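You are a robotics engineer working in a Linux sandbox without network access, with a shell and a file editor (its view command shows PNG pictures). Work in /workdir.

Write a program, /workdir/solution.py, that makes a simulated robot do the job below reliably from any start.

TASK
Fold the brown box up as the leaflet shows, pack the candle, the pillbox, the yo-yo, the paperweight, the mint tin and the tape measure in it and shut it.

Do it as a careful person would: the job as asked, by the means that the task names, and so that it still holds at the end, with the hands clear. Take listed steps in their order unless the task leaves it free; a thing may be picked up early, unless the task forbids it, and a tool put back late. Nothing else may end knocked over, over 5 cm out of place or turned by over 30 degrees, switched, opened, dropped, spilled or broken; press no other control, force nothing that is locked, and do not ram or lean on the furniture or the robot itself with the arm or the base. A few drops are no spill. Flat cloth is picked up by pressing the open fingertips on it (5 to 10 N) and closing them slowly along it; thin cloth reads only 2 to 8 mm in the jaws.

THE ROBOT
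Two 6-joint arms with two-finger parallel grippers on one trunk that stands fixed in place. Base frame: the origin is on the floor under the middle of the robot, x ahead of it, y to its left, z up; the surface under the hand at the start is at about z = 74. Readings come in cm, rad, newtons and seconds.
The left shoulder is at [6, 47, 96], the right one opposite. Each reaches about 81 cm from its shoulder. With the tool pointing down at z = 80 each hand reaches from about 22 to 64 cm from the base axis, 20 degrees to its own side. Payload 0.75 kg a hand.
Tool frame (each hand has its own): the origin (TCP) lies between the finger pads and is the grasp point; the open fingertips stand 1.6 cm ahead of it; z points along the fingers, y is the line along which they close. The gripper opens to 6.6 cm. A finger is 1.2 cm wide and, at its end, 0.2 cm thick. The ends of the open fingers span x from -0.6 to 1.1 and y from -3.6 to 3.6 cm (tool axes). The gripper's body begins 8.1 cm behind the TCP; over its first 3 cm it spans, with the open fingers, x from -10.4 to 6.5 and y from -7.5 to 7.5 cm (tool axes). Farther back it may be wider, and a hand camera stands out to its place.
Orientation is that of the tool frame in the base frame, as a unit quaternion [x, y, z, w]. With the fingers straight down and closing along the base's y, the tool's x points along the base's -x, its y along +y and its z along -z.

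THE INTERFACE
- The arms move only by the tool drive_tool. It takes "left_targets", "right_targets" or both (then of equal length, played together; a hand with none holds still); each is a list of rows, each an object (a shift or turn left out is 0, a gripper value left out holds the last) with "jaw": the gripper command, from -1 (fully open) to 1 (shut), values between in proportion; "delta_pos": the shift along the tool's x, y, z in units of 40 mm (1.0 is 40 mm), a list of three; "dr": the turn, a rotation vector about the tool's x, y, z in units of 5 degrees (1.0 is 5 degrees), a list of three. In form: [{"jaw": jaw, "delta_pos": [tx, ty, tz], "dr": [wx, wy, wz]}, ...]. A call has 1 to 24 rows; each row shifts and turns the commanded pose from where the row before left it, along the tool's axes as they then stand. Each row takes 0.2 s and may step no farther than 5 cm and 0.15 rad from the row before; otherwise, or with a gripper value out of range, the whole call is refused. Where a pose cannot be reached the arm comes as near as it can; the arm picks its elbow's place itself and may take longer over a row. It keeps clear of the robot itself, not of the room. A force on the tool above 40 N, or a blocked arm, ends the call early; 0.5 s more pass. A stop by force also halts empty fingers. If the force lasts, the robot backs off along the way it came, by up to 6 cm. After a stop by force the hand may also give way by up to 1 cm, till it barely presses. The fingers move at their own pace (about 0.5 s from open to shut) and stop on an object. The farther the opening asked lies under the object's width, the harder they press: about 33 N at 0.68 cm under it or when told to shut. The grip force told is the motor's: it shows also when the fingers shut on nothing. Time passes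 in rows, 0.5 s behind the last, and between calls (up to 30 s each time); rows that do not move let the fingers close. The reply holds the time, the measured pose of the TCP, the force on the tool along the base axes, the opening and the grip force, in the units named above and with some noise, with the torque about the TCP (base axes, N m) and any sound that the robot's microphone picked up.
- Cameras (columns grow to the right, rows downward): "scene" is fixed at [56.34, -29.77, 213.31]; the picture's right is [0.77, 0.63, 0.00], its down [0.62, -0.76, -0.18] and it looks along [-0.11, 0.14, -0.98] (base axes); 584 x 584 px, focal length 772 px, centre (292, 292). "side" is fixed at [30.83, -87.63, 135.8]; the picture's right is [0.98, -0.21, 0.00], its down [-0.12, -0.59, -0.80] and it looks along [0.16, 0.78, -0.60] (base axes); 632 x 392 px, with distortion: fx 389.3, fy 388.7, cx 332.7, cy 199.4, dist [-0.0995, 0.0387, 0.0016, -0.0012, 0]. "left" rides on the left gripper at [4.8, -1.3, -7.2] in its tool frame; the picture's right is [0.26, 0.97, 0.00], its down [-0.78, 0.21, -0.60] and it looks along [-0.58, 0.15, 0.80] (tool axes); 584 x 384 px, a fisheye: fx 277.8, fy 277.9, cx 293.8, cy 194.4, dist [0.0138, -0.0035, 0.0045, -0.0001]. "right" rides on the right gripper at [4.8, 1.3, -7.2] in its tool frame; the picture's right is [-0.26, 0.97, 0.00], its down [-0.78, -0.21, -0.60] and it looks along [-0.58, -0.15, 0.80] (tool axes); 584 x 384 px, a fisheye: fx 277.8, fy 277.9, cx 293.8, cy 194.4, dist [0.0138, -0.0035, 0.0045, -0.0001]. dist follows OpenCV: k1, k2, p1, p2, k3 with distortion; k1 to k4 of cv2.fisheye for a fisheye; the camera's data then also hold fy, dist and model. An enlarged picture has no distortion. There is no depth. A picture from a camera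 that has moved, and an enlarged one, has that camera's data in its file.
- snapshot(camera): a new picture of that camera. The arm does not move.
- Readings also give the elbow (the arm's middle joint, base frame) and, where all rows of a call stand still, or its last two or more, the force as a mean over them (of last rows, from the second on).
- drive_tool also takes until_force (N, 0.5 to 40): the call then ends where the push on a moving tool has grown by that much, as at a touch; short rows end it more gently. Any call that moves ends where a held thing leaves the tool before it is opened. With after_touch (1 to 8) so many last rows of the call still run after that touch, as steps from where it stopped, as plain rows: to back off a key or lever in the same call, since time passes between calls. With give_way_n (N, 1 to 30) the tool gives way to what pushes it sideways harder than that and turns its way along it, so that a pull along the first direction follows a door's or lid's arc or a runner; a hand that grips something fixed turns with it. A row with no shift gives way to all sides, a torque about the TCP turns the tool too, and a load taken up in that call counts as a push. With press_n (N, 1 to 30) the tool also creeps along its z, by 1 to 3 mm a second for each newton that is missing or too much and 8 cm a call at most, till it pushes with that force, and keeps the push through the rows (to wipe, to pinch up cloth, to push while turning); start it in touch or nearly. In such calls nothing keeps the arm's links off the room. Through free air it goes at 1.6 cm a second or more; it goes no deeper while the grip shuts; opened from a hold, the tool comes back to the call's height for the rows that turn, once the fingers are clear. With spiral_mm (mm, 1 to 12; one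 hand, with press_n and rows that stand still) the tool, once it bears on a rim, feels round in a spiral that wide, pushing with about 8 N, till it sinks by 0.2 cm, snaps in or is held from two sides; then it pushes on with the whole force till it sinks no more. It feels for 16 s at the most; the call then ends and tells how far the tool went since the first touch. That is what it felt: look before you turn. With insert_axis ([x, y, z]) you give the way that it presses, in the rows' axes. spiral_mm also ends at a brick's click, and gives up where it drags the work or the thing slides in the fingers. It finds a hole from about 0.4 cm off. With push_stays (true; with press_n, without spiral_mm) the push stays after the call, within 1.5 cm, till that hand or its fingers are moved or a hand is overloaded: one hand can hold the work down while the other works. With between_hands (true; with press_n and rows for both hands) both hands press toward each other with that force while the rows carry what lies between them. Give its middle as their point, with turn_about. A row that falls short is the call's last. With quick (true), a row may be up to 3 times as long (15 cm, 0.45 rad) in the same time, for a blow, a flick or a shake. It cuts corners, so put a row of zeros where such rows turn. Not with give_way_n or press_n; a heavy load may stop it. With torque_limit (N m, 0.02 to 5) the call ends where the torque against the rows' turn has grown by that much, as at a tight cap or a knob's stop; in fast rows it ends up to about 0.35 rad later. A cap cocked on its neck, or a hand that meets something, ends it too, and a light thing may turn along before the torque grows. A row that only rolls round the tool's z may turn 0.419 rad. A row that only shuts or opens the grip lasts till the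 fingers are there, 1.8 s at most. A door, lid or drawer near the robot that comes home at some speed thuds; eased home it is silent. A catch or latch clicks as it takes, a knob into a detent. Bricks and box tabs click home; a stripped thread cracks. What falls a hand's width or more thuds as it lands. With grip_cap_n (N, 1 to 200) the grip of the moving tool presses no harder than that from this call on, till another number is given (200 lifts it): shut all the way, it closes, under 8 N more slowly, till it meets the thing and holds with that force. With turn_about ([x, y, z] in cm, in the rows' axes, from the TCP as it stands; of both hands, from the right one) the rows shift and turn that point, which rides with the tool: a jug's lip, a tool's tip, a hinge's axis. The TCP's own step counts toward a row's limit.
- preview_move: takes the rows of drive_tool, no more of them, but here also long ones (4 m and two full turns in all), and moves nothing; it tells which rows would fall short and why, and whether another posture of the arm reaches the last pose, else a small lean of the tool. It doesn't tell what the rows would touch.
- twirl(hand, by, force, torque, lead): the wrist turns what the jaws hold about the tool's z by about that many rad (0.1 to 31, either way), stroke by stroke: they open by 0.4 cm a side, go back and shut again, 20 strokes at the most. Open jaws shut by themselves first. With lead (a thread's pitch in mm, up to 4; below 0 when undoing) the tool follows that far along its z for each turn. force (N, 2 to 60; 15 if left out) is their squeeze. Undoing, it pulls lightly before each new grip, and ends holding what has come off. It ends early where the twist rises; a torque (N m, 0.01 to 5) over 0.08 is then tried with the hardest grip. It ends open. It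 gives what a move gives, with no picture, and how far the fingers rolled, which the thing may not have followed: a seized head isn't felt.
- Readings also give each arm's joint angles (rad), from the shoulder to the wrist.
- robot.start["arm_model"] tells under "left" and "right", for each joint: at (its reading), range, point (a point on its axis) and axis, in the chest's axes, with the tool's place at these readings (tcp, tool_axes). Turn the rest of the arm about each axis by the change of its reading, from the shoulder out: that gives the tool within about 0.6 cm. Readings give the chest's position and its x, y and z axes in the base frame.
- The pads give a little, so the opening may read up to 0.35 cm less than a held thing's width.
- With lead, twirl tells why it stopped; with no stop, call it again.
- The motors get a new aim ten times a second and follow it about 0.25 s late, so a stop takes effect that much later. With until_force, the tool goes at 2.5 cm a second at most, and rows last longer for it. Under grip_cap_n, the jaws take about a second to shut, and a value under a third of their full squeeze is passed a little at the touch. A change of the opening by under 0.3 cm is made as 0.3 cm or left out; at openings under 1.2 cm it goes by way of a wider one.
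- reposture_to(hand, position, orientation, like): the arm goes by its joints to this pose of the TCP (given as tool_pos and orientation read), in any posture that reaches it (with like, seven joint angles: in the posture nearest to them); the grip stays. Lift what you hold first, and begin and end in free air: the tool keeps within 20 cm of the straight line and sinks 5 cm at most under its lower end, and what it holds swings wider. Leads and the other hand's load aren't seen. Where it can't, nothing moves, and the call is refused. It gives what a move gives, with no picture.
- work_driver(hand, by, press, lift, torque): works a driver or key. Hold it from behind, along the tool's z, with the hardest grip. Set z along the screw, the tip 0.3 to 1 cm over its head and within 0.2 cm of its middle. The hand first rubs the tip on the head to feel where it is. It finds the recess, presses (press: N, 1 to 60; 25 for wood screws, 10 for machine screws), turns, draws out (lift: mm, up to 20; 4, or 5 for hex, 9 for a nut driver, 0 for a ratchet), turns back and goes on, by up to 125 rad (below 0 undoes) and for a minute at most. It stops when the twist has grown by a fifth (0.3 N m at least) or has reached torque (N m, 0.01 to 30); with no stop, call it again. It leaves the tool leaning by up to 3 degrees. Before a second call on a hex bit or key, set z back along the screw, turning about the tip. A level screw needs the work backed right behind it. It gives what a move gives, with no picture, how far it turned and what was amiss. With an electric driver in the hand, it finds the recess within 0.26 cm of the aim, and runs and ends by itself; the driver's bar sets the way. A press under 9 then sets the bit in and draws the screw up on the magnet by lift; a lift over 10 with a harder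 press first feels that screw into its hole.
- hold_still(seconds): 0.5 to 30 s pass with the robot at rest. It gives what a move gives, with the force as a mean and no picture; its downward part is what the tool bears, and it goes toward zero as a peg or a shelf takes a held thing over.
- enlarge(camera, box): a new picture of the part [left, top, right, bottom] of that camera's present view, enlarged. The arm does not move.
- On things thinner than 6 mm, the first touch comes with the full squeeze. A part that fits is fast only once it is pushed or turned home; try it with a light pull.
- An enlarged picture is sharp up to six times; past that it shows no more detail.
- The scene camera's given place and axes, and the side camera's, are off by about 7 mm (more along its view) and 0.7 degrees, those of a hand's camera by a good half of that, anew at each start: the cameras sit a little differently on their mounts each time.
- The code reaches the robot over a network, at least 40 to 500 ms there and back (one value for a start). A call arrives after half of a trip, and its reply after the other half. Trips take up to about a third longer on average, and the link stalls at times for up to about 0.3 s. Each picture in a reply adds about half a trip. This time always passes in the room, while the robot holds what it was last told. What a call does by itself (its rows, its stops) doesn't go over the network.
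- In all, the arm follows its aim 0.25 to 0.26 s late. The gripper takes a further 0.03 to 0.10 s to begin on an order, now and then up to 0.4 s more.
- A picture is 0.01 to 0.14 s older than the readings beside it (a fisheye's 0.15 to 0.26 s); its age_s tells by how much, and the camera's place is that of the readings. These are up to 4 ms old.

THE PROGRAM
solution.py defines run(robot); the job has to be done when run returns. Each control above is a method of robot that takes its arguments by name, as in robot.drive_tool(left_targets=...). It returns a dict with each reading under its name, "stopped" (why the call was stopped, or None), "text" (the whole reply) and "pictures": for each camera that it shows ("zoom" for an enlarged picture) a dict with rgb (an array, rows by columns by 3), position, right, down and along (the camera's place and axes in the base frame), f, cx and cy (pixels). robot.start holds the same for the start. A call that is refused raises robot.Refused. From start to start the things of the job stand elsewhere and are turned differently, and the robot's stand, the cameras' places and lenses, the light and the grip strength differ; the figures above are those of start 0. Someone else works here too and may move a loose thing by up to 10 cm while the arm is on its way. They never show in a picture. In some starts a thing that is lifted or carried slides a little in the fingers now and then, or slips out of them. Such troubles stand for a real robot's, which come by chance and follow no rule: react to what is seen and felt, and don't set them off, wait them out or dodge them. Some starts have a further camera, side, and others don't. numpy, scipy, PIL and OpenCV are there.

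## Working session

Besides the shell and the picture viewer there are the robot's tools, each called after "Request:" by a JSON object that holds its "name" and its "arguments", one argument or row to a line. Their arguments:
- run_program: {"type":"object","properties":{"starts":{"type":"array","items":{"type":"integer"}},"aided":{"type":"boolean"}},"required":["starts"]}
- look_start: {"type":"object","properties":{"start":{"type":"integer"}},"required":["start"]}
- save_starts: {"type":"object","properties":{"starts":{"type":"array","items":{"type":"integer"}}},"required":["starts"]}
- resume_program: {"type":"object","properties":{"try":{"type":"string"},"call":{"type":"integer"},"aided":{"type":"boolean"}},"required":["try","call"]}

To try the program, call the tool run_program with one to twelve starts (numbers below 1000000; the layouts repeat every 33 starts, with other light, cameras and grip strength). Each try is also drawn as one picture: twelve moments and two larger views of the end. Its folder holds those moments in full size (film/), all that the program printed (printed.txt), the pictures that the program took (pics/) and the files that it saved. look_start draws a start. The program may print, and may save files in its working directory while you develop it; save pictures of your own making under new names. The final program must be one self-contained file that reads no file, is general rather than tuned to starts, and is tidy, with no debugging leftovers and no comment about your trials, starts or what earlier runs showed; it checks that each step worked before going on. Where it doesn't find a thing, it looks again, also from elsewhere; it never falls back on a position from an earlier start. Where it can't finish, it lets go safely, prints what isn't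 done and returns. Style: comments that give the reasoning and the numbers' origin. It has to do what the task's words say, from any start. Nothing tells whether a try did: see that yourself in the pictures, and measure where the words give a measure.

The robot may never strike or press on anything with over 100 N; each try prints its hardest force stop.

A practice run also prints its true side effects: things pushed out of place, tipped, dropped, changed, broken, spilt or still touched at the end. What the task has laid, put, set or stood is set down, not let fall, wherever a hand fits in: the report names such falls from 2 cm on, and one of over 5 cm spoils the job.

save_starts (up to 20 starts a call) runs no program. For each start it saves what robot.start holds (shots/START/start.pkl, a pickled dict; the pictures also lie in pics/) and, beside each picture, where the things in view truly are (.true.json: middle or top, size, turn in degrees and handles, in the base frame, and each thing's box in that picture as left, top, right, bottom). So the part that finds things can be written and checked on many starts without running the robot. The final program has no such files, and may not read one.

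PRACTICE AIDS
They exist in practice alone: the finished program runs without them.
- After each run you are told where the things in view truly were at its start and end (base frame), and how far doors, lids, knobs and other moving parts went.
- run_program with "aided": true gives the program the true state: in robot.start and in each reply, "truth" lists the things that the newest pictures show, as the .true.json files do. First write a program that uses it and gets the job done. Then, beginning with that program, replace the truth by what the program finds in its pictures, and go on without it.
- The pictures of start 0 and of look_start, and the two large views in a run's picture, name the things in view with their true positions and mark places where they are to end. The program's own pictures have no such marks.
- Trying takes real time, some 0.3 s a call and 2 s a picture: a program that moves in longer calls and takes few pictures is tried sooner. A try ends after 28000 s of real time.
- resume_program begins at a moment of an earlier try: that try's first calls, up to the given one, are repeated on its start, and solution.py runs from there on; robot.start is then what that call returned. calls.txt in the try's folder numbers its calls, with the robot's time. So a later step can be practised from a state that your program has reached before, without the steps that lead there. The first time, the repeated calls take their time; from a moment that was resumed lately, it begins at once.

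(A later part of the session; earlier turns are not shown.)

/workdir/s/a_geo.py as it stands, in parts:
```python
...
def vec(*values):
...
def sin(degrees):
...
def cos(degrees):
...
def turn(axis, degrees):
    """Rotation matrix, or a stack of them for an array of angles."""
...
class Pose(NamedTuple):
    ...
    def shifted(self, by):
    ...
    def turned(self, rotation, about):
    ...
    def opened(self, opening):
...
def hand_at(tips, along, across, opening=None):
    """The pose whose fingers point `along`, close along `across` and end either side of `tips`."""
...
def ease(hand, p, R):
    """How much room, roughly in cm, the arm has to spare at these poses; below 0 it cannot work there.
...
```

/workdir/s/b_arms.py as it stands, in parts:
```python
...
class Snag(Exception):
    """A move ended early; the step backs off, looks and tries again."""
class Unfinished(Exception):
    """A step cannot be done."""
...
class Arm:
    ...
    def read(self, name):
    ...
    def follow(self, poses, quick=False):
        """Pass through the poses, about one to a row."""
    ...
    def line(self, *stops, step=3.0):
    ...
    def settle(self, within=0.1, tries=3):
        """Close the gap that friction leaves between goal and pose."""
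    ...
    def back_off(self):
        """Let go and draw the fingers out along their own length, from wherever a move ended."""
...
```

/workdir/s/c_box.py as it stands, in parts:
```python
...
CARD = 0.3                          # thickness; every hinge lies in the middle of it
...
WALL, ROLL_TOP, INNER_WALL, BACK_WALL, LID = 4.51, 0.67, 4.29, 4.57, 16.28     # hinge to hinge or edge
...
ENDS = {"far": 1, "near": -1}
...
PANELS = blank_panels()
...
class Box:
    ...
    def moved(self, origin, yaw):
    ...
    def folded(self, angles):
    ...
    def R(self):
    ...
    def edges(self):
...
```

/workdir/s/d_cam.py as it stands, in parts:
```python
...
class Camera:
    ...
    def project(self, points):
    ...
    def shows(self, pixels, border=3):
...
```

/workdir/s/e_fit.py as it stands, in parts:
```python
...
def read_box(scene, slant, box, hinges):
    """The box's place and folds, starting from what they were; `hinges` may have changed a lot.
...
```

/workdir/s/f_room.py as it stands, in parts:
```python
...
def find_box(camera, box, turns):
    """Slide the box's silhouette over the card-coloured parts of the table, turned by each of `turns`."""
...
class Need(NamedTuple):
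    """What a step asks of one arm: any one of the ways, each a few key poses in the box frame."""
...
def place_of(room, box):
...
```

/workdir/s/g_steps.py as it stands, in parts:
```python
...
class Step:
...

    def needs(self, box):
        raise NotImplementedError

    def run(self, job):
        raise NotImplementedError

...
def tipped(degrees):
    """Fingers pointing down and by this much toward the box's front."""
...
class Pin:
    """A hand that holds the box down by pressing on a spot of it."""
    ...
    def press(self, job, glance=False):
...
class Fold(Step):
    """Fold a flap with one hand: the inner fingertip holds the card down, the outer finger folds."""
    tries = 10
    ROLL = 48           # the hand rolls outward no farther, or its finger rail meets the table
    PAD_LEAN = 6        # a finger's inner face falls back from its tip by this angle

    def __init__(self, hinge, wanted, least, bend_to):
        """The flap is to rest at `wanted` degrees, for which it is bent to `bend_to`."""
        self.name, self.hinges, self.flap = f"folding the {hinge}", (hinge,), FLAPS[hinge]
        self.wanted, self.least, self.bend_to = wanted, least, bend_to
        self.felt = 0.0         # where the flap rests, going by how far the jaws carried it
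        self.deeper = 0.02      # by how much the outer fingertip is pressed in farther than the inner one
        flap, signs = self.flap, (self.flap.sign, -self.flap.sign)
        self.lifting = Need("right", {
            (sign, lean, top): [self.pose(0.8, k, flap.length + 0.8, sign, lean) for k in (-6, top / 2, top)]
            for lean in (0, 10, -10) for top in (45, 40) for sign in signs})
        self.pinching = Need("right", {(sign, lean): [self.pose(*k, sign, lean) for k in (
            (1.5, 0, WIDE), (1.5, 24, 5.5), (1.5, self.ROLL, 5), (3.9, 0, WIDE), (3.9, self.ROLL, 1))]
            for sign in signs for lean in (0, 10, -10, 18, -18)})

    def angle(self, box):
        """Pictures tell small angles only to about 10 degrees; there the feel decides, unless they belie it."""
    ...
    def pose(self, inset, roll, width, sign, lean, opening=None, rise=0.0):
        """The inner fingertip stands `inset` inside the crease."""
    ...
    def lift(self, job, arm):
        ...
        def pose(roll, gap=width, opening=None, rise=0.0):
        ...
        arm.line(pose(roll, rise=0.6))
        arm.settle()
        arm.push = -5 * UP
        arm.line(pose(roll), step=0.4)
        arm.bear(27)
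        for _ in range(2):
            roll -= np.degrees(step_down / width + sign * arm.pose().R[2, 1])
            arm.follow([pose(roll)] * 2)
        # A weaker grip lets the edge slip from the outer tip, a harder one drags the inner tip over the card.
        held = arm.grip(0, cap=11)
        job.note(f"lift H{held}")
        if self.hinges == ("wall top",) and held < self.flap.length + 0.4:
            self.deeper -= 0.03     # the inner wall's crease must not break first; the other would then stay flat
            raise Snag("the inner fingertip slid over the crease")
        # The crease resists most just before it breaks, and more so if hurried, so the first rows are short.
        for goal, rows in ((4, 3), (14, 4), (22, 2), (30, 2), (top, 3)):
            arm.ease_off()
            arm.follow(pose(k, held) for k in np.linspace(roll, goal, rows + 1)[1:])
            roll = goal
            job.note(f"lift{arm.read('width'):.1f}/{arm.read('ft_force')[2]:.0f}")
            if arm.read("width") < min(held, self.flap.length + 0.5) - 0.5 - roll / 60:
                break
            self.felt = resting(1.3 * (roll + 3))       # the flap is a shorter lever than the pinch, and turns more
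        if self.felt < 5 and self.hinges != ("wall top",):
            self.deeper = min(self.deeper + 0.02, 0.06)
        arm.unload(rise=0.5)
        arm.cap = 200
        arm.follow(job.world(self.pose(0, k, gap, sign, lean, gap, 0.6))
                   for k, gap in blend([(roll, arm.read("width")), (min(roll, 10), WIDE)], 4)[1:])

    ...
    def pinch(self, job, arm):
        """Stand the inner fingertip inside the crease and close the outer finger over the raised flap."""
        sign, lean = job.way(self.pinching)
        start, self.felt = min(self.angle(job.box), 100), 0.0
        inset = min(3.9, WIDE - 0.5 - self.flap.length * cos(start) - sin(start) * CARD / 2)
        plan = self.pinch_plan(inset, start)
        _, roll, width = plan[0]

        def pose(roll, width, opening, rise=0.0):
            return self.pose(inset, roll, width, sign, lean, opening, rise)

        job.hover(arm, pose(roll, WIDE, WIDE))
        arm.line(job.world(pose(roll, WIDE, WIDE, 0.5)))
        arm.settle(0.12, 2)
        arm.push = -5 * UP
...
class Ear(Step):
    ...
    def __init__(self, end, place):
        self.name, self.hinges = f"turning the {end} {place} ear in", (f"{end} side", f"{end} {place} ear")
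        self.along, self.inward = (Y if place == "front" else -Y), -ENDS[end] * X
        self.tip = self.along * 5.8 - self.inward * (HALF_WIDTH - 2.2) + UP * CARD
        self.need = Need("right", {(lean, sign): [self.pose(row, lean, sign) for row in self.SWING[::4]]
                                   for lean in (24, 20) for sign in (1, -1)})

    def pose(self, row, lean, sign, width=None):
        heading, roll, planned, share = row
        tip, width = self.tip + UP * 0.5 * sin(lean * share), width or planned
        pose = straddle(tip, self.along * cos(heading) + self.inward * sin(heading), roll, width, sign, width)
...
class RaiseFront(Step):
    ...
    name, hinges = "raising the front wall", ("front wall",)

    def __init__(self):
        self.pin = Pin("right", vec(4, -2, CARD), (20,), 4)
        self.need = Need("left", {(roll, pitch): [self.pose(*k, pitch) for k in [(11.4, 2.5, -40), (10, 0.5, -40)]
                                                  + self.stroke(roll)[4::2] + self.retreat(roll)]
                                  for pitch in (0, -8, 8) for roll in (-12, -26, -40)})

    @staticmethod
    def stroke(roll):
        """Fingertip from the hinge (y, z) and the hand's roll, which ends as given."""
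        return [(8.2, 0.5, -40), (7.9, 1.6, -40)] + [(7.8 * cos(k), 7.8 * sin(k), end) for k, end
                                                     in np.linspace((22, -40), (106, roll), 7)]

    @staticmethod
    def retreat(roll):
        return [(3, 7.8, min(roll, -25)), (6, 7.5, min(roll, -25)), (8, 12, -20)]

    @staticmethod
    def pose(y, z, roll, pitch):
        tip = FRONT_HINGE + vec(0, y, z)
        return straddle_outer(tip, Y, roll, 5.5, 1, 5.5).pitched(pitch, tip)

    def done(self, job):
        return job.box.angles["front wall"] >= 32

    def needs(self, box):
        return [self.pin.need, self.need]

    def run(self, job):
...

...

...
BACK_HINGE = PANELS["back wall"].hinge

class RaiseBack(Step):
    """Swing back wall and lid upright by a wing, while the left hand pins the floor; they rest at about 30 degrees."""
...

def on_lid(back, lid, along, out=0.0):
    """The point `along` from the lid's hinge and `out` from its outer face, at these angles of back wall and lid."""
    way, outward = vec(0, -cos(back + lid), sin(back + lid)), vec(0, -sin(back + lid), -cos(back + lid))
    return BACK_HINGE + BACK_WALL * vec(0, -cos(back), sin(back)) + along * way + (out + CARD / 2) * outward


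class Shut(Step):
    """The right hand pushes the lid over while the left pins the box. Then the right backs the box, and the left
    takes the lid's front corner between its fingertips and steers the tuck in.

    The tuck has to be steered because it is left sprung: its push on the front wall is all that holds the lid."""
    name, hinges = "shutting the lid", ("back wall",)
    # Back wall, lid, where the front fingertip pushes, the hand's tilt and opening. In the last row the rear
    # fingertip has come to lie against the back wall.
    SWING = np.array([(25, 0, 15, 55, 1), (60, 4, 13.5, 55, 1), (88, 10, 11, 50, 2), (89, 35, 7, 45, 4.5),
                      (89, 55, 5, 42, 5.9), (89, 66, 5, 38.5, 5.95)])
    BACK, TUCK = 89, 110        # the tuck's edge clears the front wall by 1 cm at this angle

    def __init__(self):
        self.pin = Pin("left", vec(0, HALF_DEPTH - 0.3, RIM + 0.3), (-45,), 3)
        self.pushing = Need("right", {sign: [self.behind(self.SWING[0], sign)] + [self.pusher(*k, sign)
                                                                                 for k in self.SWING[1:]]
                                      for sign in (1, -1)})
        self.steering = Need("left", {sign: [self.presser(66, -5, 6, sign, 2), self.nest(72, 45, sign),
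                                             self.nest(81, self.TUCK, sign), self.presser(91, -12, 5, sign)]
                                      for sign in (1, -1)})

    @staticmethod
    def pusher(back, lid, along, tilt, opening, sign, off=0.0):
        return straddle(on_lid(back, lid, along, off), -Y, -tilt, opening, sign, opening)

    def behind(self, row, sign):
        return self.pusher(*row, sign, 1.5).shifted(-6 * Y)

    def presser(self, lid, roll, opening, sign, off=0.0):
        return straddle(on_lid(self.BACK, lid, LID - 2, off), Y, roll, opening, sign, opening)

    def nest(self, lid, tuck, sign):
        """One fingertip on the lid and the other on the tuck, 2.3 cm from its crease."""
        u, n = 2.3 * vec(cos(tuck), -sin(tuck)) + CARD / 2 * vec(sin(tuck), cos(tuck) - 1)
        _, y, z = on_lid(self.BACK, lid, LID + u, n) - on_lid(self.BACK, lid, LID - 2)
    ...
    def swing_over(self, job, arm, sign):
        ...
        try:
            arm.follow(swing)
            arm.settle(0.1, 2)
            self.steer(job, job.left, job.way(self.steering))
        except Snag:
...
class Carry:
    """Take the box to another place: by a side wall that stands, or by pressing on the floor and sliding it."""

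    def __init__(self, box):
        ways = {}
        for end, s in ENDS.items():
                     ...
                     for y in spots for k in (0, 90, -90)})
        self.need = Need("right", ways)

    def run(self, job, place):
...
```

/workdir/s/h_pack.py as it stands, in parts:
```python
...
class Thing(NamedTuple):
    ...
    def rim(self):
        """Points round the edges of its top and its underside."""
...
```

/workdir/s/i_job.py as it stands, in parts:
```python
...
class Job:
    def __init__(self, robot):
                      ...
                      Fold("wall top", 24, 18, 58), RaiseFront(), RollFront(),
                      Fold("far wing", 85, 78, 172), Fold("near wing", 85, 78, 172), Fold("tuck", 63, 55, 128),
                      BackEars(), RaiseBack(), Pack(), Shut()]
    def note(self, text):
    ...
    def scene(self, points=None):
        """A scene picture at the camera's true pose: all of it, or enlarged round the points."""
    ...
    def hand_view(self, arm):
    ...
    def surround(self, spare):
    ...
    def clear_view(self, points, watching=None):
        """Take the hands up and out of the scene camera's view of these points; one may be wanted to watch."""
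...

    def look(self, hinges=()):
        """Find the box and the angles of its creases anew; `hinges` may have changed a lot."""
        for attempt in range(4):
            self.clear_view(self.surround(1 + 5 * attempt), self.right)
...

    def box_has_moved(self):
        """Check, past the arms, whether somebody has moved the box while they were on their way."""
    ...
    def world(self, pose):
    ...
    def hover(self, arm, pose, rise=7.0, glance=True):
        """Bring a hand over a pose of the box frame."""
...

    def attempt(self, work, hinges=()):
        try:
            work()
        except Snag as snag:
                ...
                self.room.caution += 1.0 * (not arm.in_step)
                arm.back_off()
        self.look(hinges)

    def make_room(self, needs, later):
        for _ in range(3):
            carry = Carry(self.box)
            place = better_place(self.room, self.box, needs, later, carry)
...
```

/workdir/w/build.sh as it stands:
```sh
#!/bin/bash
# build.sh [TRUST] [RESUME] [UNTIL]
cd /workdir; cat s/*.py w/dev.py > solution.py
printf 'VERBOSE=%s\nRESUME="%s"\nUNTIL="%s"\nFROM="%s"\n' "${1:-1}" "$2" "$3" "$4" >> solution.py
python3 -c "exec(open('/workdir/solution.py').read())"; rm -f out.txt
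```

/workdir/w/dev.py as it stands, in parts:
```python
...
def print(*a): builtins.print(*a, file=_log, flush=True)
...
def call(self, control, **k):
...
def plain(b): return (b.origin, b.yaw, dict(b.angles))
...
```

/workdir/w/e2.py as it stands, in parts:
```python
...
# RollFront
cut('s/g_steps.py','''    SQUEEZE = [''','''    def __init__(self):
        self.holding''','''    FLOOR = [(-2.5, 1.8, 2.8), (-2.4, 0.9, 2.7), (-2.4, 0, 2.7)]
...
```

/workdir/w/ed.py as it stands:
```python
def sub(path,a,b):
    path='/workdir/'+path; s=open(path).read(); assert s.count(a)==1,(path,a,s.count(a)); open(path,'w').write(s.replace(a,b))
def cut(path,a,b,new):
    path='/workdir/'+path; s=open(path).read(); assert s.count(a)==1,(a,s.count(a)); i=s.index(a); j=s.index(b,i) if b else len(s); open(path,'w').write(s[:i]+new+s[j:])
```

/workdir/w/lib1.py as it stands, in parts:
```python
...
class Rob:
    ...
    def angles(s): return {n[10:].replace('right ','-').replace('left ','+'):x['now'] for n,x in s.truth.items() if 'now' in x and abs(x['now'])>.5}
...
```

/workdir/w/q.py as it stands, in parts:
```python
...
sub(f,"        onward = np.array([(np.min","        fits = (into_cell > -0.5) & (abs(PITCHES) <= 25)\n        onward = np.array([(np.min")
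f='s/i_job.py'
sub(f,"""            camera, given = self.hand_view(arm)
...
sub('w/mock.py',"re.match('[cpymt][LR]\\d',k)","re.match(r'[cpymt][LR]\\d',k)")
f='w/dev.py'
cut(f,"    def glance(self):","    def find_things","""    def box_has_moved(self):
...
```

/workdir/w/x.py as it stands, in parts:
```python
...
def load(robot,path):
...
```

```bash
cd /workdir && python3 - <<'E'
exec(open('w/ed.py').read())
g='s/g_steps.py'
# A: two-stage grip
sub(g,'''    tries = 10
    ROLL = 48 ''','''    tries = 14
    ROLL = 48 ''')
sub(g,'''        # A weaker grip lets the edge slip from the outer tip, a harder one drags the inner tip over the card.
        held''','''        # While both tips share the push, a harder grip would drag the inner one over the card.
        held''')
sub(g,'''            roll = goal
            job.note(''','''            roll, arm.cap = goal, self.firmly
            job.note(''')
sub(g,'''            self.deeper = min(self.deeper + 0.02, 0.06)
''','''            self.deeper, self.firmly = min(self.deeper + 0.02, 0.04), min(self.firmly + 1.5, 19)
''')
sub(g,'''        flap, signs = self.flap, (self.flap.sign''','''        self.firmly = 14.5      # grip that keeps the edge from slipping off the outer fingertip as the crease breaks
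        flap, signs = self.flap, (self.flap.sign''')
# B: one pinch from `least` is all that can be gained
sub(g,'''        start, self.felt = min(self.angle(job.box), 100), 0.0
''','''        start, self.felt = min(self.angle(job.box), 100), 0.0
        if start >= self.wanted - 4:
            self.wanted -= 2        # a crease that comes this near may have given all it can
''')
sub('s/i_job.py','Fold("far wing", 85, 78, 172), Fold("near wing", 85, 78, 172)','Fold("far wing", 90, 82, 172), Fold("near wing", 90, 82, 172)')
# C
cut(g,'class RaiseBack(Step):','class Shut(Step):','''def on_lid(back, lid, along, out=0.0):
    """The point `along` from the lid's hinge and `out` from its outer face, at these angles of back wall and lid."""
    way, outward = vec(0, -cos(back + lid), sin(back + lid)), vec(0, -sin(back + lid), -cos(back + lid))
    return BACK_HINGE + BACK_WALL * vec(0, -cos(back), sin(back)) + along * way + (out + CARD / 2) * outward


def on_wing(end, back, lid=0.0, bent=0.0):
    """The hand on a lid wing that is `bent` inward. It pitches less than the lid; the wing slides between the pads."""
    root, grip, ahead = (on_lid(back, lid, along, out) + PANELS[f"{end} wing"].hinge * X
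                         for along, out in ((9, -CARD / 2), (9, -1.7), (10, -CARD / 2)))
    return hand_at(grip, tipped(25 - 0.65 * (back + lid)), X).turned(turn(ahead - root, ENDS[end] * bent), root)


def take_wing(job, grip, cap):
    arm, before = job.right, grip.shifted(-4 * grip.R[:, 2]).opened(3)
    job.hover(arm, before, rise=3, glance=False)
    arm.line(job.world(before), job.world(grip))
    arm.settle(0.15, 2)
    arm.grip(0, cap)


def leave_wing(arm):
    arm.grip(3)
    arm.line(arm.goal.shifted(-7 * arm.goal.R[:, 2]))


class RaiseBack(Step):
    """Swing back wall and lid upright by a wing, while the left hand pins the floor; they rest at about 30 degrees."""
    name, hinges = "raising the back wall", ("back wall",)

    def __init__(self):
        self.pin = Pin("left", vec(0, 3, CARD), (-15, -22, -5), 3)
        self.need = Need("right", {end: [on_wing(end, k) for k in (0, 45, 93)] + [on_wing(end, 42, bent=15)]
                                   for end in ENDS})

    def done(self, job):
        return job.box.angles["back wall"] >= 22

    def needs(self, box):
        return [self.pin.need, self.need]

    def run(self, job):
        end, start = job.way(self.need), job.box.angles["back wall"]
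        self.pin.press(job, glance=True)
        take_wing(job, on_wing(end, start), 10)
        # The pads have set the wing square; bent inward before it is let go, it rests as far in as before.
        job.right.follow([job.world(on_wing(end, k)) for k in np.r_[np.linspace(start, 93, 22), np.linspace(93, 42, 12)]]
                         + [job.world(on_wing(end, 42, bent=k)) for k in (5, 10, 15)])
        leave_wing(job.right)
        job.box = job.box.folded({"back wall": 29})


''')
# D
sub(g,'''    name, hinges = "shutting the lid", ("back wall",)
''','''    name, hinges = "shutting the lid", ("back wall",)
    tries = 7
''')
sub(g,'''                                      for sign in (1, -1)})

    @staticmethod
    def pusher(''','''                                      for sign in (1, -1)})
        self.jammed = False

    @staticmethod
    def pusher(''')
sub(g,'''    def needs(self, box):
        return [self.pin.need, self.pushing, self.steering]

    def run(self, job):
        if self.slope''','''    @staticmethod
    def wing_bend(box):
        """Poses that bend in the wing that stands out farthest."""
        end = min(ENDS, key=lambda end: box.angles[f"{end} wing"])
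        return [on_wing(end, box.angles["back wall"], box.angles["lid"], k) for k in range(0, 46, 5)]

    def needs(self, box):
        if self.jammed:
            return [Need("right", {0: self.wing_bend(box)[::3]})]
        return [self.pin.need, self.pushing, self.steering]

    def run(self, job):
        if self.jammed:
            bend = self.wing_bend(job.box)
            take_wing(job, bend[0], 200)
            job.right.follow(map(job.world, bend))
            job.rig.call("hold_still", seconds=15)      # the crease gives in this time
            leave_wing(job.right)
            self.jammed = False
            return
        if self.slope''')
sub(g,'''            arm.follow(swing)
            arm.settle(0.1, 2)
''','''            self.jammed = True
            arm.follow(swing)
            if arm.pose().p[2] > arm.goal.p[2] + 0.7:
                raise Snag("a wing has caught on a side wall")
            arm.settle(0.1, 2)
            self.jammed = False
''')
# E
j='s/i_job.py'
cut(j,'    def look(self, hinges=()):','    def box_has_moved','''    def look(self, hinges=(), earlier=None):
        """Find the box and the angles of its creases anew; `hinges` may have changed a lot.

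        Where the picture belies the shape that a step should have left, the `earlier` one is tried as well."""
        for attempt, box in enumerate([self.box, earlier or self.box] * 2):
            self.clear_view(self.surround(1 + 5 * attempt), self.right)
            if attempt:
                box = find_box(self.scene(), box, np.arange(-45, 46, 3))[0]
                self.box = self.box.moved(box.origin, box.yaw)
            fit = read_box(self.scene(self.surround(4 + 6 * bool(attempt))), self.hand_view(self.right)[0], box, hinges)
            if fit.share > 0.6 and fit.camera.shows(fit.camera.project(fit.box.edges())).mean() > 0.9:
                self.box = fit.box
                return
        raise Unfinished("the box is not to be seen")

''')
sub(j,'''    def attempt(self, work, hinges=()):
        try:''','''    def attempt(self, work, hinges=()):
        before = self.box
        try:''')
sub(j,'''                arm.back_off()
        self.look(hinges)''','''                arm.back_off()
        self.look(hinges, before)''')
sub('w/dev.py','''    def look(self, hinges=()):
        before = plain(self.box)
        try: super().look(hinges)''','''    def look(self, hinges=(), earlier=None):
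        before = plain(self.box)
        try: super().look(hinges, earlier)''')
# F
sub(j,'carry = Carry(self.box)','carry = Carry(self.room, self.box)')
sub(g,'''    def __init__(self, box):
        ways = {}''','''    def __init__(self, room, box):
        ways = {}''')
sub(g,'''        self.need = Need("right", ways)
''','''        here = {way: place_of(room, box).ease("right", poses)[0] for way, poses in ways.items()}
        self.need = Need("right", {way: ways[way] for way in ways if here[way] >= min(max(here.values()), 0)})
''')
E
grep -n "Carry(" w/*.py | head; sed -n '/^def turn/,/^def /p' s/a_geo.py; sed -n '/^class Pose/,/^def /p' s/a_geo.py; grep -n "TUCKED =" -A2 s/c_box.py; python3 - <<'E'
import pickle,glob
f=sorted(glob.glob('/workdir/runs/083_start42/d*.pkl'))[-1]; T=pickle.load(open(f,'rb'))['truth']; print(T['yo-yo']['centre'],T['brown box']['centre'])
E
```

```text
def turn(axis, degrees):
    """Rotation matrix, or a stack of them for an array of angles."""
    return spin(np.multiply.outer(np.radians(degrees), axis))


class Pose(NamedTuple):
    """Place and axes of the tool, with the opening to ask for there (None keeps the last)."""
    p: np.ndarray
    R: np.ndarray
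    opening: Optional[float] = None

    def shifted(self, by):
        return self._replace(p=self.p + by)

    def turned(self, rotation, about):
        return self._replace(p=about + rotation @ (self.p - about), R=rotation @ self.R)

    def pitched(self, degrees, about):
        """Leant about the closing line, which leaves the pads' planes as they are."""
        return self.turned(turn(self.R[:, 1], degrees), about)

    def opened(self, opening):
        return self._replace(opening=opening)

    @property
    def tips(self):
        """The point midway between the fingertips."""
        return self.p + self.R[:, 2] * TIP


def hand_at(tips, along, across, opening=None):
class Pose(NamedTuple):
    """Place and axes of the tool, with the opening to ask for there (None keeps the last)."""
    p: np.ndarray
    R: np.ndarray
    opening: Optional[float] = None

    def shifted(self, by):
        return self._replace(p=self.p + by)

    def turned(self, rotation, about):
        return self._replace(p=about + rotation @ (self.p - about), R=rotation @ self.R)

    def pitched(self, degrees, about):
        """Leant about the closing line, which leaves the pads' planes as they are."""
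        return self.turned(turn(self.R[:, 1], degrees), about)

    def opened(self, opening):
        return self._replace(opening=opening)

    @property
    def tips(self):
        """The point midway between the fingertips."""
        return self.p + self.R[:, 2] * TIP


def hand_at(tips, along, across, opening=None):
101:TUCKED = {"back wall": 88, "tuck": 88, "far wing": 90, "near wing": 90, "far back ear": 90, "near back ear": 90}
102-
103-
[36.1, -13.8, 75.6] [36.8, -9.6, 74.1]
```

```bash
cd /workdir && python3 - <<'E'
exec(open('w/ed.py').read())
j='s/i_job.py'
sub(j,'''                box = find_box(self.scene(), box, np.arange(-45, 46, 3))[0]
                self.box = self.box.moved(box.origin, box.yaw)
            fit = read_box(self.scene(self.surround(4 + 6 * bool(attempt))), self.hand_view(self.right)[0], box, hinges)
''','''                self.box = find_box(self.scene(), box, np.arange(-45, 46, 3))[0]
            fit = read_box(self.scene(self.surround(4)), self.hand_view(self.right)[0], self.box, hinges)
''')
E
timeout 550 python3 w/mock.py 4 2>&1 | tail -12 | cut -c1-200; w/build.sh 1 083_start51/state_1146.pkl "" ""
```

```text
  File "/workdir/s/i_job.py", line 259, in prepare
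    self.make_room([Need("left", {0: [hand_at(vec(-2, 14, 3), -UP, Y)]})],
    ~~~~~~~~~~~~~~^^^^^^^^^^^^^^^^^^^^^^^^^^^^^^^^^^^^^^^^^^^^^^^^^^^^^^^^
                   [need for step in sides for need in step.needs(self.box)])
                   ^^^^^^^^^^^^^^^^^^^^^^^^^^^^^^^^^^^^^^^^^^^^^^^^^^^^^^^^^^
  File "/workdir/s/i_job.py", line 241, in make_room
    self.attempt(lambda: carry.run(self, place))
    ~~~~~~~~~~~~^^^^^^^^^^^^^^^^^^^^^^^^^^^^^^^^
  File "/workdir/s/i_job.py", line 233, in attempt
    self.look(hinges, before)
    ~~~~~~~~~^^^^^^^^^^^^^^^^
TypeError: Mock.look() takes from 1 to 2 positional arguments but 3 were given
```

```bash
cd /workdir && sed -i 's/def look(self, *hinges=())/def look(self, hinges=(), earlier=None)/' w/mock.py && timeout 550 python3 w/mock.py 4 2>&1 | tail -12 | cut -c1-200; tail -4 solution.py
```

```text
  File "/workdir/s/i_job.py", line 259, in prepare
    self.make_room([Need("left", {0: [hand_at(vec(-2, 14, 3), -UP, Y)]})],
    ~~~~~~~~~~~~~~^^^^^^^^^^^^^^^^^^^^^^^^^^^^^^^^^^^^^^^^^^^^^^^^^^^^^^^^
                   [need for step in sides for need in step.needs(self.box)])
                   ^^^^^^^^^^^^^^^^^^^^^^^^^^^^^^^^^^^^^^^^^^^^^^^^^^^^^^^^^^
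  File "/workdir/s/i_job.py", line 241, in make_room
    self.attempt(lambda: carry.run(self, place))
    ~~~~~~~~~~~~^^^^^^^^^^^^^^^^^^^^^^^^^^^^^^^^
  File "/workdir/s/i_job.py", line 233, in attempt
    self.look(hinges, before)
    ~~~~~~~~~^^^^^^^^^^^^^^^^
TypeError: Mock.look() takes from 1 to 2 positional arguments but 3 were given
VERBOSE=1
RESUME="083_start51/state_1146.pkl"
UNTIL=""
FROM=""
```

```bash
cd /workdir && cat w/mock.py
```

```text
exec(open('/workdir/w/load.py').read())
DEAD_BAND=DEAD_BAND*0; DEAD_BAND_PER_SAG=DEAD_BAND; SOFTNESS=SOFTNESS*0
class Robot:
    class Refused(Exception): pass
    def __init__(s,st):
        s.start=st; s.r=dict(st); s.t=0; s.n=0; s.worst={}; s.gaps={}; s.tag=''; s.room=None
    def drive_tool(s,quick=False,grip_cap_n=None,**k):
        (key,rows),=k.items(); h=key[:-8]; p,R=s.cmd[h]; assert 1<=len(rows)<=24
        for r in rows:
            d=vec(*r['delta_pos'])*4; w=np.radians(vec(*r['dr'])*5); m=3 if quick else 1; assert np.linalg.norm(d)<=5*m and np.linalg.norm(w)<=.15*m
            p=p+R@d; R=R@spin(w); e=ease(h,p,R); c=s.room.clearance(outline_of(p,R)).min() if s.room else 9
            o=s.worst.get(s.tag,(9,9)); s.worst[s.tag]=(min(o[0],e),min(o[1],c))
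            oh='left' if h=='right' else 'right'; g=gap_between(body_of(h,inverse(h,p,R),(1-r['jaw'])*3.3),body_of(oh,inverse(oh,*s.cmd[oh]),s.r[oh+'_width'])); s.gaps[s.tag]=min(s.gaps.get(s.tag,9),g)
        s.cmd[h]=(p,R); q=inverse(h,p,R); q=q+sag_of(h,q); p,R=forward(h,q)[:2]; s.t+=.2*len(rows)+.8; s.n+=1
        s.r.update({h+'_tool_pos':p,h+'_orientation':Rotation.from_matrix(R).as_quat(),h+'_joint angles':np.insert(q,2,0),h+'_width':max((1-r['jaw'])*3.3,5.3*(s.tag[:4]=='Fold' and r['jaw']==1 and grip_cap_n!=20)),h+'_ft_force':[0,0,35],'stopped':None,'text':'','time_s':s.t}); return s.r
    def hold_still(s,seconds): s.t+=seconds; return s.r
class Mock(Job):
    def note(s,t): pass
    def survey(s):
        t=s.T['brown box']; s.box=s.blank=Box((*t['centre'][:2],74),t['yaw']%360-180); s.overviews=[s.whole]; s.map_room(); s.rig.robot.room=s.room
    def calibrate(s,arm):
        ps=[eased(arm.hand,s.world(k),spare=1) for k in view_poses(arm.hand)]; ok=[p for p in ps if s.room.ease(arm.hand,p.p,p.R)>=0]; s.log.append(f'cal{len(ok)}'); s.rig.robot.tag='cal'
        for p in ok: s.travel(arm,p)
    def box_has_moved(s): return False
    def find_things(s):
        if not hasattr(s,'things'): s.things={k.name:Thing(k,vec(*s.T[k.name]['centre'][:2],74.9),s.T[k.name]['yaw']+90*(k.period==60)) for k in KINDS}
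        s.things={n:(t._replace(foot=cell_of(s.box,t.kind),heading=s.box.yaw+90) if n in s.step.set_in else t) for n,t in s.things.items()}
        return dict(s.things)
    def way(s,need):
        w=super().way(need); e=place_of(s.room,s.box).ease(need.hand,need.ways[w])[0]
        if e<0: s.log.append(f'[{s.rig.robot.tag} {e:.1f}]')
        return w
    def work_through(s,step,later):
        s.step=step; s.rig.robot.tag=type(step).__name__[:6]+''.join(w[0] for w in step.name.split()[-3:]); super().work_through(step,later)
    def look(s,hinges=()):
        s.clear_view(s.surround(1),s.right); A=s.box.angles; st=getattr(s,'step',None)
        if not hinges: return
        if isinstance(st,Fold): h=hinges[0]; A[h]=17 if A[h]<9 else 37 if A[h]<30 and st.bend_to>100 else st.wanted+6
        elif isinstance(st,Ear): A[hinges[1]]=65
        elif isinstance(st,RaiseFront): A.update({'front wall':41,'wall top':30})
        elif isinstance(st,RollFront): A.update(ROLLED); s.rig.clicks=2
        elif isinstance(st,BackEars): A.update({h:92 for h in hinges})
        elif isinstance(st,RaiseBack): A['back wall']=30
        elif isinstance(st,Shut): A.update({'back wall':90,'lid':90})
_c=Carry.run
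def cr(self,job,place):
    job.log.append(f'{job.rig.robot.tag}>({place.origin[0]:.0f},{place.origin[1]:.0f},{place.yaw:.0f})'); t=job.rig.robot.tag; job.rig.robot.tag='carry'; _c(self,job,place); job.rig.robot.tag=t
Carry.run=cr
def take(self,job,thing,move):
    a=job.arms[move.hand]; job.travel(a,move.pick.shifted(4.8*UP)); a.line(move.pick); a.line(move.raised,move.over,move.put); a.line(move.put.shifted(5*UP))
    R=move.put.R@move.pick.R.T; foot=move.put.p+R@(thing.foot-move.pick.p); old=job.things[thing.kind.name]; job.things[thing.kind.name]=Thing(old.kind,foot,old.heading+np.degrees(rotation_vector(R)[2]))
    job.log.append(f"{thing.kind.name[0]}{move.hand[0].upper()}{np.degrees(np.arccos(min(-move.pick.R[2,2],1))):.0f}"+('' if move.packs else f'({foot[0]:.0f},{foot[1]:.0f})'))
    if move.packs: self.set_in.add(thing.kind.name)
_pl=Transfer.plan
Pack.take=take; Pack.bring=lambda *a:None; Pack.tries=15
if __name__=='__main__':
  for n in map(int,sys.argv[1:]):
    st,T=start(n); r=Robot(st); j=Mock(r); j.T=T; r.cmd={a.hand:a.sent[:2] for a in j.rig.arms}; j.log=[]; t0=time.time(); j.run()
    print(n,f't{r.t:.0f} n{r.n} cpu{time.time()-t0:.0f}',' '.join(k for k in j.log if k!='cal8' and not re.match('[cpymt][LR]',k)),'maxpitch',max([int(re.match(r'..(\d+)',k)[1]) for k in j.log if re.match(r'[cpymt][LR]\d',k)],default=-1),'| BAD',' '.join(f'{k}:{a:.1f}/{b:.1f}' for k,(a,b) in r.worst.items() if a<-.8 or b<0 and k[:4]!='Pack'),'| GAP',' '.join(f'{k}:{g:.1f}' for k,g in r.gaps.items() if g<0))
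```

```bash
cd /workdir && sed -i 's/def look(s,hinges=()):/def look(s,hinges=(),earlier=None):/' w/mock.py && (timeout 550 python3 w/mock.py 4 12 2>&1 | tail -12 | cut -c1-400 & timeout 550 python3 w/mock.py 13 3 2>&1 | tail -12 | cut -c1-600; wait)
```

```text
4 t1299 n552 cpu11 cal>(39,-16,20) Earfei>(41,-16,-16) Earfei>(36,-20,-8) RollFriis>(39,-12,4) Shutstl>(38,-9,4) maxpitch 15 | BAD  | GAP RollFriis:-1.9
12 t1312 n555 cpu14 cal>(37,-21,17) Foldtns>(43,-27,-32) RaiseFtfw>(35,-20,-12) RollFriis>(35,-12,32) BackEatbe>(35,-15,16) Shutstl>(33,-13,4) maxpitch 40 | BAD Foldtfw:-1.1/6.4 | GAP RollFriis:-1.6
13 t1268 n540 cpu13 cal>(41,-12,-1) Earbei>(37,-16,-4) RollFriis>(39,-12,4) Shutstl>(38,-9,4) maxpitch 0 | BAD  | GAP RollFriis:-1.9
Stopped (a pose is out of the left arm's reach); looking again.
Stopped (a pose is out of the left arm's reach); looking again.
Stopped (a pose is out of the left arm's reach); looking again.
Stopped (a pose is out of the left arm's reach); looking again.
Stopped (a pose is out of the left arm's reach); looking again.
3 t1115 n513 cpu18 cal6 cal>(26,-31,-53) cal4 Foldtns>(33,-37,-60) Earbei>(44,-31,-60) Foldtwt>(43,-33,-56) RaiseFtfw>(31,-38,-56) RaiseFtfw>(26,-29,-32) [RaiseFtfw -5.0] [RaiseFtfw -0.8] RollFriis>(31,-24,-40) [RollFriis -5.9] Foldtfw>(36,-25,-32) Foldtnw>(47,-35,-56) Foldtnw>(49,-33,-56) [Foldtnw -0.7] Foldftt>(49,-29,-48) [Foldftt -0.2] [BackEatbe -25.6] [RaiseBtbw -4.6] [RaiseBtbw -25.6] Packttm>(26,-36,-12) Packttm>(32,-28,-8) Packttm>(32,-27,0) Shutstl>(26,-22,4) [Shutstl -2.9] [Shutstl -1.9] [Shutstl -5.0] maxpitch 25 | BAD carry:0.5/-4.8 Foldtfs:1.8/-0.4 Earbei:2.5/-0.4 RaiseFtfw:-0.9/
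```

Request:
{"name": "resume_program", "arguments": {
  "try": "083_start51",
  "call": 1146,
  "aided": true
}}

```text
start 51: the program ran to its end; ended at 2679 s after 297 calls; force stops 1, the hardest at 43 N; side effects: none; picture: runs/084_start51/film.png
truly, at the start (base frame, cm): brown box middle [47.3, -24.5, 74.1], turned -165.0 degrees; candle middle [39.4, 13.2, 76.2], turned -88.0 degrees; brown box inside top [47.3, -24.7, 74.3], turned -165.0 degrees; pillbox middle [39.7, 4.2, 75.8], turned -88.0 degrees; yo-yo middle [48.4, 13.5, 76.2], turned -88.0 degrees; paperweight middle [48.7, 4.5, 75.9], turned -88.0 degrees; mint tin middle [57.4, 13.8, 75.7], turned -88.0 degrees; tape measure middle [57.5, 4.8, 75.7], turned -88.0 degrees; brown box right front ear middle [32.4, -17.1, 74.1], turned to -0.0 degrees (shut 90.0, open 0.0); brown box front wall middle [44.4, -14.0, 74.1], turned to -0.0 degrees (shut 90.0, open 0.0); brown box wall top middle [43.7, -11.5, 74.1], turned to -0.0 degrees (shut 90.0, open 0.0); brown box inner wall middle [43.0, -9.1, 74.1], turned to 0.0 degrees (shut 90.0, open 0.0); brown box right side middle [35.3, -27.8, 74.1], turned to 0.0 degrees (shut 90.0, open 0.0); brown box left front ear middle [56.3, -10.4, 74.1], turned to -0.0 degrees (shut 90.0, open 0.0); brown box right back ear middle [38.2, -38.3, 74.1], turned to 0.0 degrees (shut 90.0, open 0.0); brown box back wall middle [50.2, -35.1, 74.1], turned to -0.0 degrees (shut 90.0, open 0.0)
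truly, at the end (base frame, cm): brown box middle [44.5, -12.8, 74.1], turned -174.0 degrees; candle middle [38.6, -15.2, 75.6], turned -112.0 degrees; brown box inside top [44.5, -13.0, 74.3], turned -174.0 degrees; pillbox middle [37.7, -9.0, 75.2], turned -117.0 degrees; yo-yo middle [45.6, -16.4, 75.6], turned -111.0 degrees; paperweight middle [43.4, -9.8, 75.3], turned -113.0 degrees; mint tin middle [51.5, -14.9, 75.1], turned -79.0 degrees; tape measure middle [49.9, -8.9, 75.2], turned -63.0 degrees; brown box right lid wing middle [36.2, -26.3, 86.0], turned to 87.3 degrees (shut 90.0, open 0.0); brown box lid flap middle [46.1, -27.7, 94.3], turned to 62.7 degrees (shut 90.0, open 0.0); brown box lid middle [46.1, -26.8, 85.2], turned to 29.1 degrees (shut 90.0, open 0.0); brown box right back ear middle [37.7, -21.5, 76.4], turned to 101.4 degrees (shut 90.0, open 0.0); brown box back wall middle [45.6, -23.0, 75.8], turned to 45.1 degrees (shut 90.0, open 0.0); brown box right side middle [34.4, -14.0, 76.4], turned to 89.0 degrees (shut 90.0, open 0.0); brown box left lid wing middle [55.5, -24.1, 86.0], turned to 89.7 degrees (shut 90.0, open 0.0); blue kit board middle [49.0, 12.1, 74.4], turned -94.0 degrees
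truly, parts that move: brown box right front ear turns from 90 (shut) to 0 (open) degrees: -0 at the start, -25.3 to 126.9 on the way, 89.6 at the end; brown box front wall turns from 90 (shut) to 0 (open) degrees: -0 at the start, -0.5 to 92 on the way, 89.4 at the end; brown box wall top turns from 90 (shut) to 0 (open) degrees: -0 at the start, -0.3 to 98.6 on the way, 85.7 at the end; brown box inner wall turns from 90 (shut) to 0 (open) degrees: 0 at the start, -1.1 to 109 on the way, 93.3 at the end; brown box right side turns from 90 (shut) to 0 (open) degrees: 0 at the start, 0 to 145.1 on the way, 89 at the end; brown box left front ear turns from 90 (shut) to 0 (open) degrees: -0 at the start, -7.6 to 125.4 on the way, 89.6 at the end; brown box right back ear turns from 90 (shut) to 0 (open) degrees: 0 at the start, -25.3 to 172 on the way, 101.4 at the end; brown box back wall turns from 90 (shut) to 0 (open) degrees: -0 at the start, -0.4 to 91.7 on the way, 45.1 at the end
```

```bash
cd /workdir && cut -c1-170 runs/084_start51/out.txt
```

```text
STEP 1146 shutting the lid
  carry to [ 40. -10.] 0.0
  look 1161 t1945 [40.2 -9.8] 1 err [-0.2  0.1 -0.1] K70/74 fbe88/92
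   way l 1 -0.5
Stopped (a pose is out of the left arm's reach); looking again.
  look 1196 t2017 [40.2 -9.4] 1 err [-0.3  0.2 -0. ] B51/49 L30/33 K74/74
   way l 1 -0.3
     taken F89 T81 I98 B82 L51 K120 fbe93 nbe102 [1.  1.3] tilt 0 err [ 1.2 -1.2  0.2] [ 1.1  8.  11.5]
     nested F89 T81 I98 B89 L41 K109 fbe93 nbe102 [0.9 1.6] tilt 0 err [ 1.  -0.4  0.3] [-0.4  5.6  8.3]
     in F89 T81 I98 B91 L43 K77 fbe93 nfe90 [0.9 1.6] tilt 0 err [ 0.8 -0.2  0.1] [-0.   5.9  6.3]
     down F89 T81 I98 B78 L53 K121 fbe93 nfe90 [1.4 1.9] tilt 0 err [ 1.3 -1.1  0.1] [1.3 8.3 6.5]
     left off F89 T81 I98 B84 L46 K121 fbe93 nfe90 [1.4 1.9] tilt 0 err [ 1.2 -0.7  0.2] [0.9 9.  7.2]
  look 1239 t2133 [41.  -7.4] -2 err [-0.2  0.1 -0.2] B51/49 L30/33 K82/77 nbe102/102 nw76/75
  carry to [39. -9.] -4.0
  look 1252 t2171 [39.2 -9. ] -3 err [-0.3  0.1 -0.4] 
   way l 1 0.2
     taken F89 T85 I94 B80 L52 K125 fbe93 nbe102 [0.8 1.9] tilt 0 err [ 0.9 -1.   0.1] [ 1.5  8.4 11. ]
     nested F89 T85 I94 B84 L45 K113 fbe93 nbe102 [0.3 2.3] tilt 0 err [ 0.6 -0.2  0.2] [0.  5.8 8.5]
     in F89 T85 I94 B88 L46 K79 fbe93 nbe102 [0.3 2.3] tilt 0 err [ 0.3 -0.  -0.1] [0.  6.  6.2]
     down F89 T85 I94 B71 L55 ffe90 fbe93 nfe90 [1.5 3.2] tilt 0 err [ 0.9 -0.8 -0.1] [1.5 8.9 5.4]
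     left off F89 T85 I94 B77 L45 K106 fbe93 nbe102 [1.5 3.2] tilt 0 err [ 0.9 -0.6  0.1] [1.3 9.2 7.3]
  look 1295 t2274 [40.5 -5.7] -7 err [-0.2  0.2 -0.8] B66/50 L12/33 K86/79 nbe96/102 nw76/74
  carry to [39. -9.] -4.0
  look 1307 t2312 [39.1 -8.9] -2 err [-0.2  0.2 -0.2] B66/49 L12/33 K86/79 fw93/90 nbe103/102
   STOP 1319 row 6 (right hand): the force on the tool passed its limit 
Stopped (the force on the tool passed its limit at 43 N); looking again.
  look 1331 t2363 [39.6 -8.7] -1 err [-0.2  0.1 -0.7] B51/49 K81/79 fw89/90 nw70/73
  carry to [ 41. -12.] 12.0
  look 1345 t2407 [ 40.9 -11.8] 11 err [-0.3 -0.1 -0.6] K77/79 nbe106/102
  look 1359 t2448 [ 45.4 -17.2] -10 err [-0.8 -3.2 -0.2] B69/41 L12/31 K68/78 fbe90 fw93/90 nbe92/101 nw85/87
  carry to [ 40. -10.] 0.0
   glance 1363 [0.57 3.29] -0.2244748077669314
Stopped (the box has moved); looking again.
  look 1371 t2489 [ 46. -14.] -10 err [-0.2  0.  -0.4] B57/41 L14/31 K78/78 fw94/90 nbe102/101
  carry to [ 40. -10.] 0.0
  look 1385 t2522 [40.1 -9.9] 0 err [-0.3  0.1 -0. ] B57/42 L14/31 fw93/90 nbe106/101
Stopped (a wing has caught on a side wall); looking again.
  look 1412 t2578 [40.2 -9.6] 0 err [-0.2  0.2 -0.8] B57/49 L24/33 nbe102/102
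  carry to [ 41. -12.] 12.0
  look 1426 t2620 [ 41. -12.] 11 err [-0.3 -0.1 -0.8] B57/48 L24/33 K74/78 nbe106/102
  look 1443 t2679 [ 44.5 -15. ] 6 err [-0.  -2.2 -0.3] B72/44 L6/29 K60/63 fbe108 nbe118/101
Giving up: shutting the lid does not take. Not done: shutting the lid.
```

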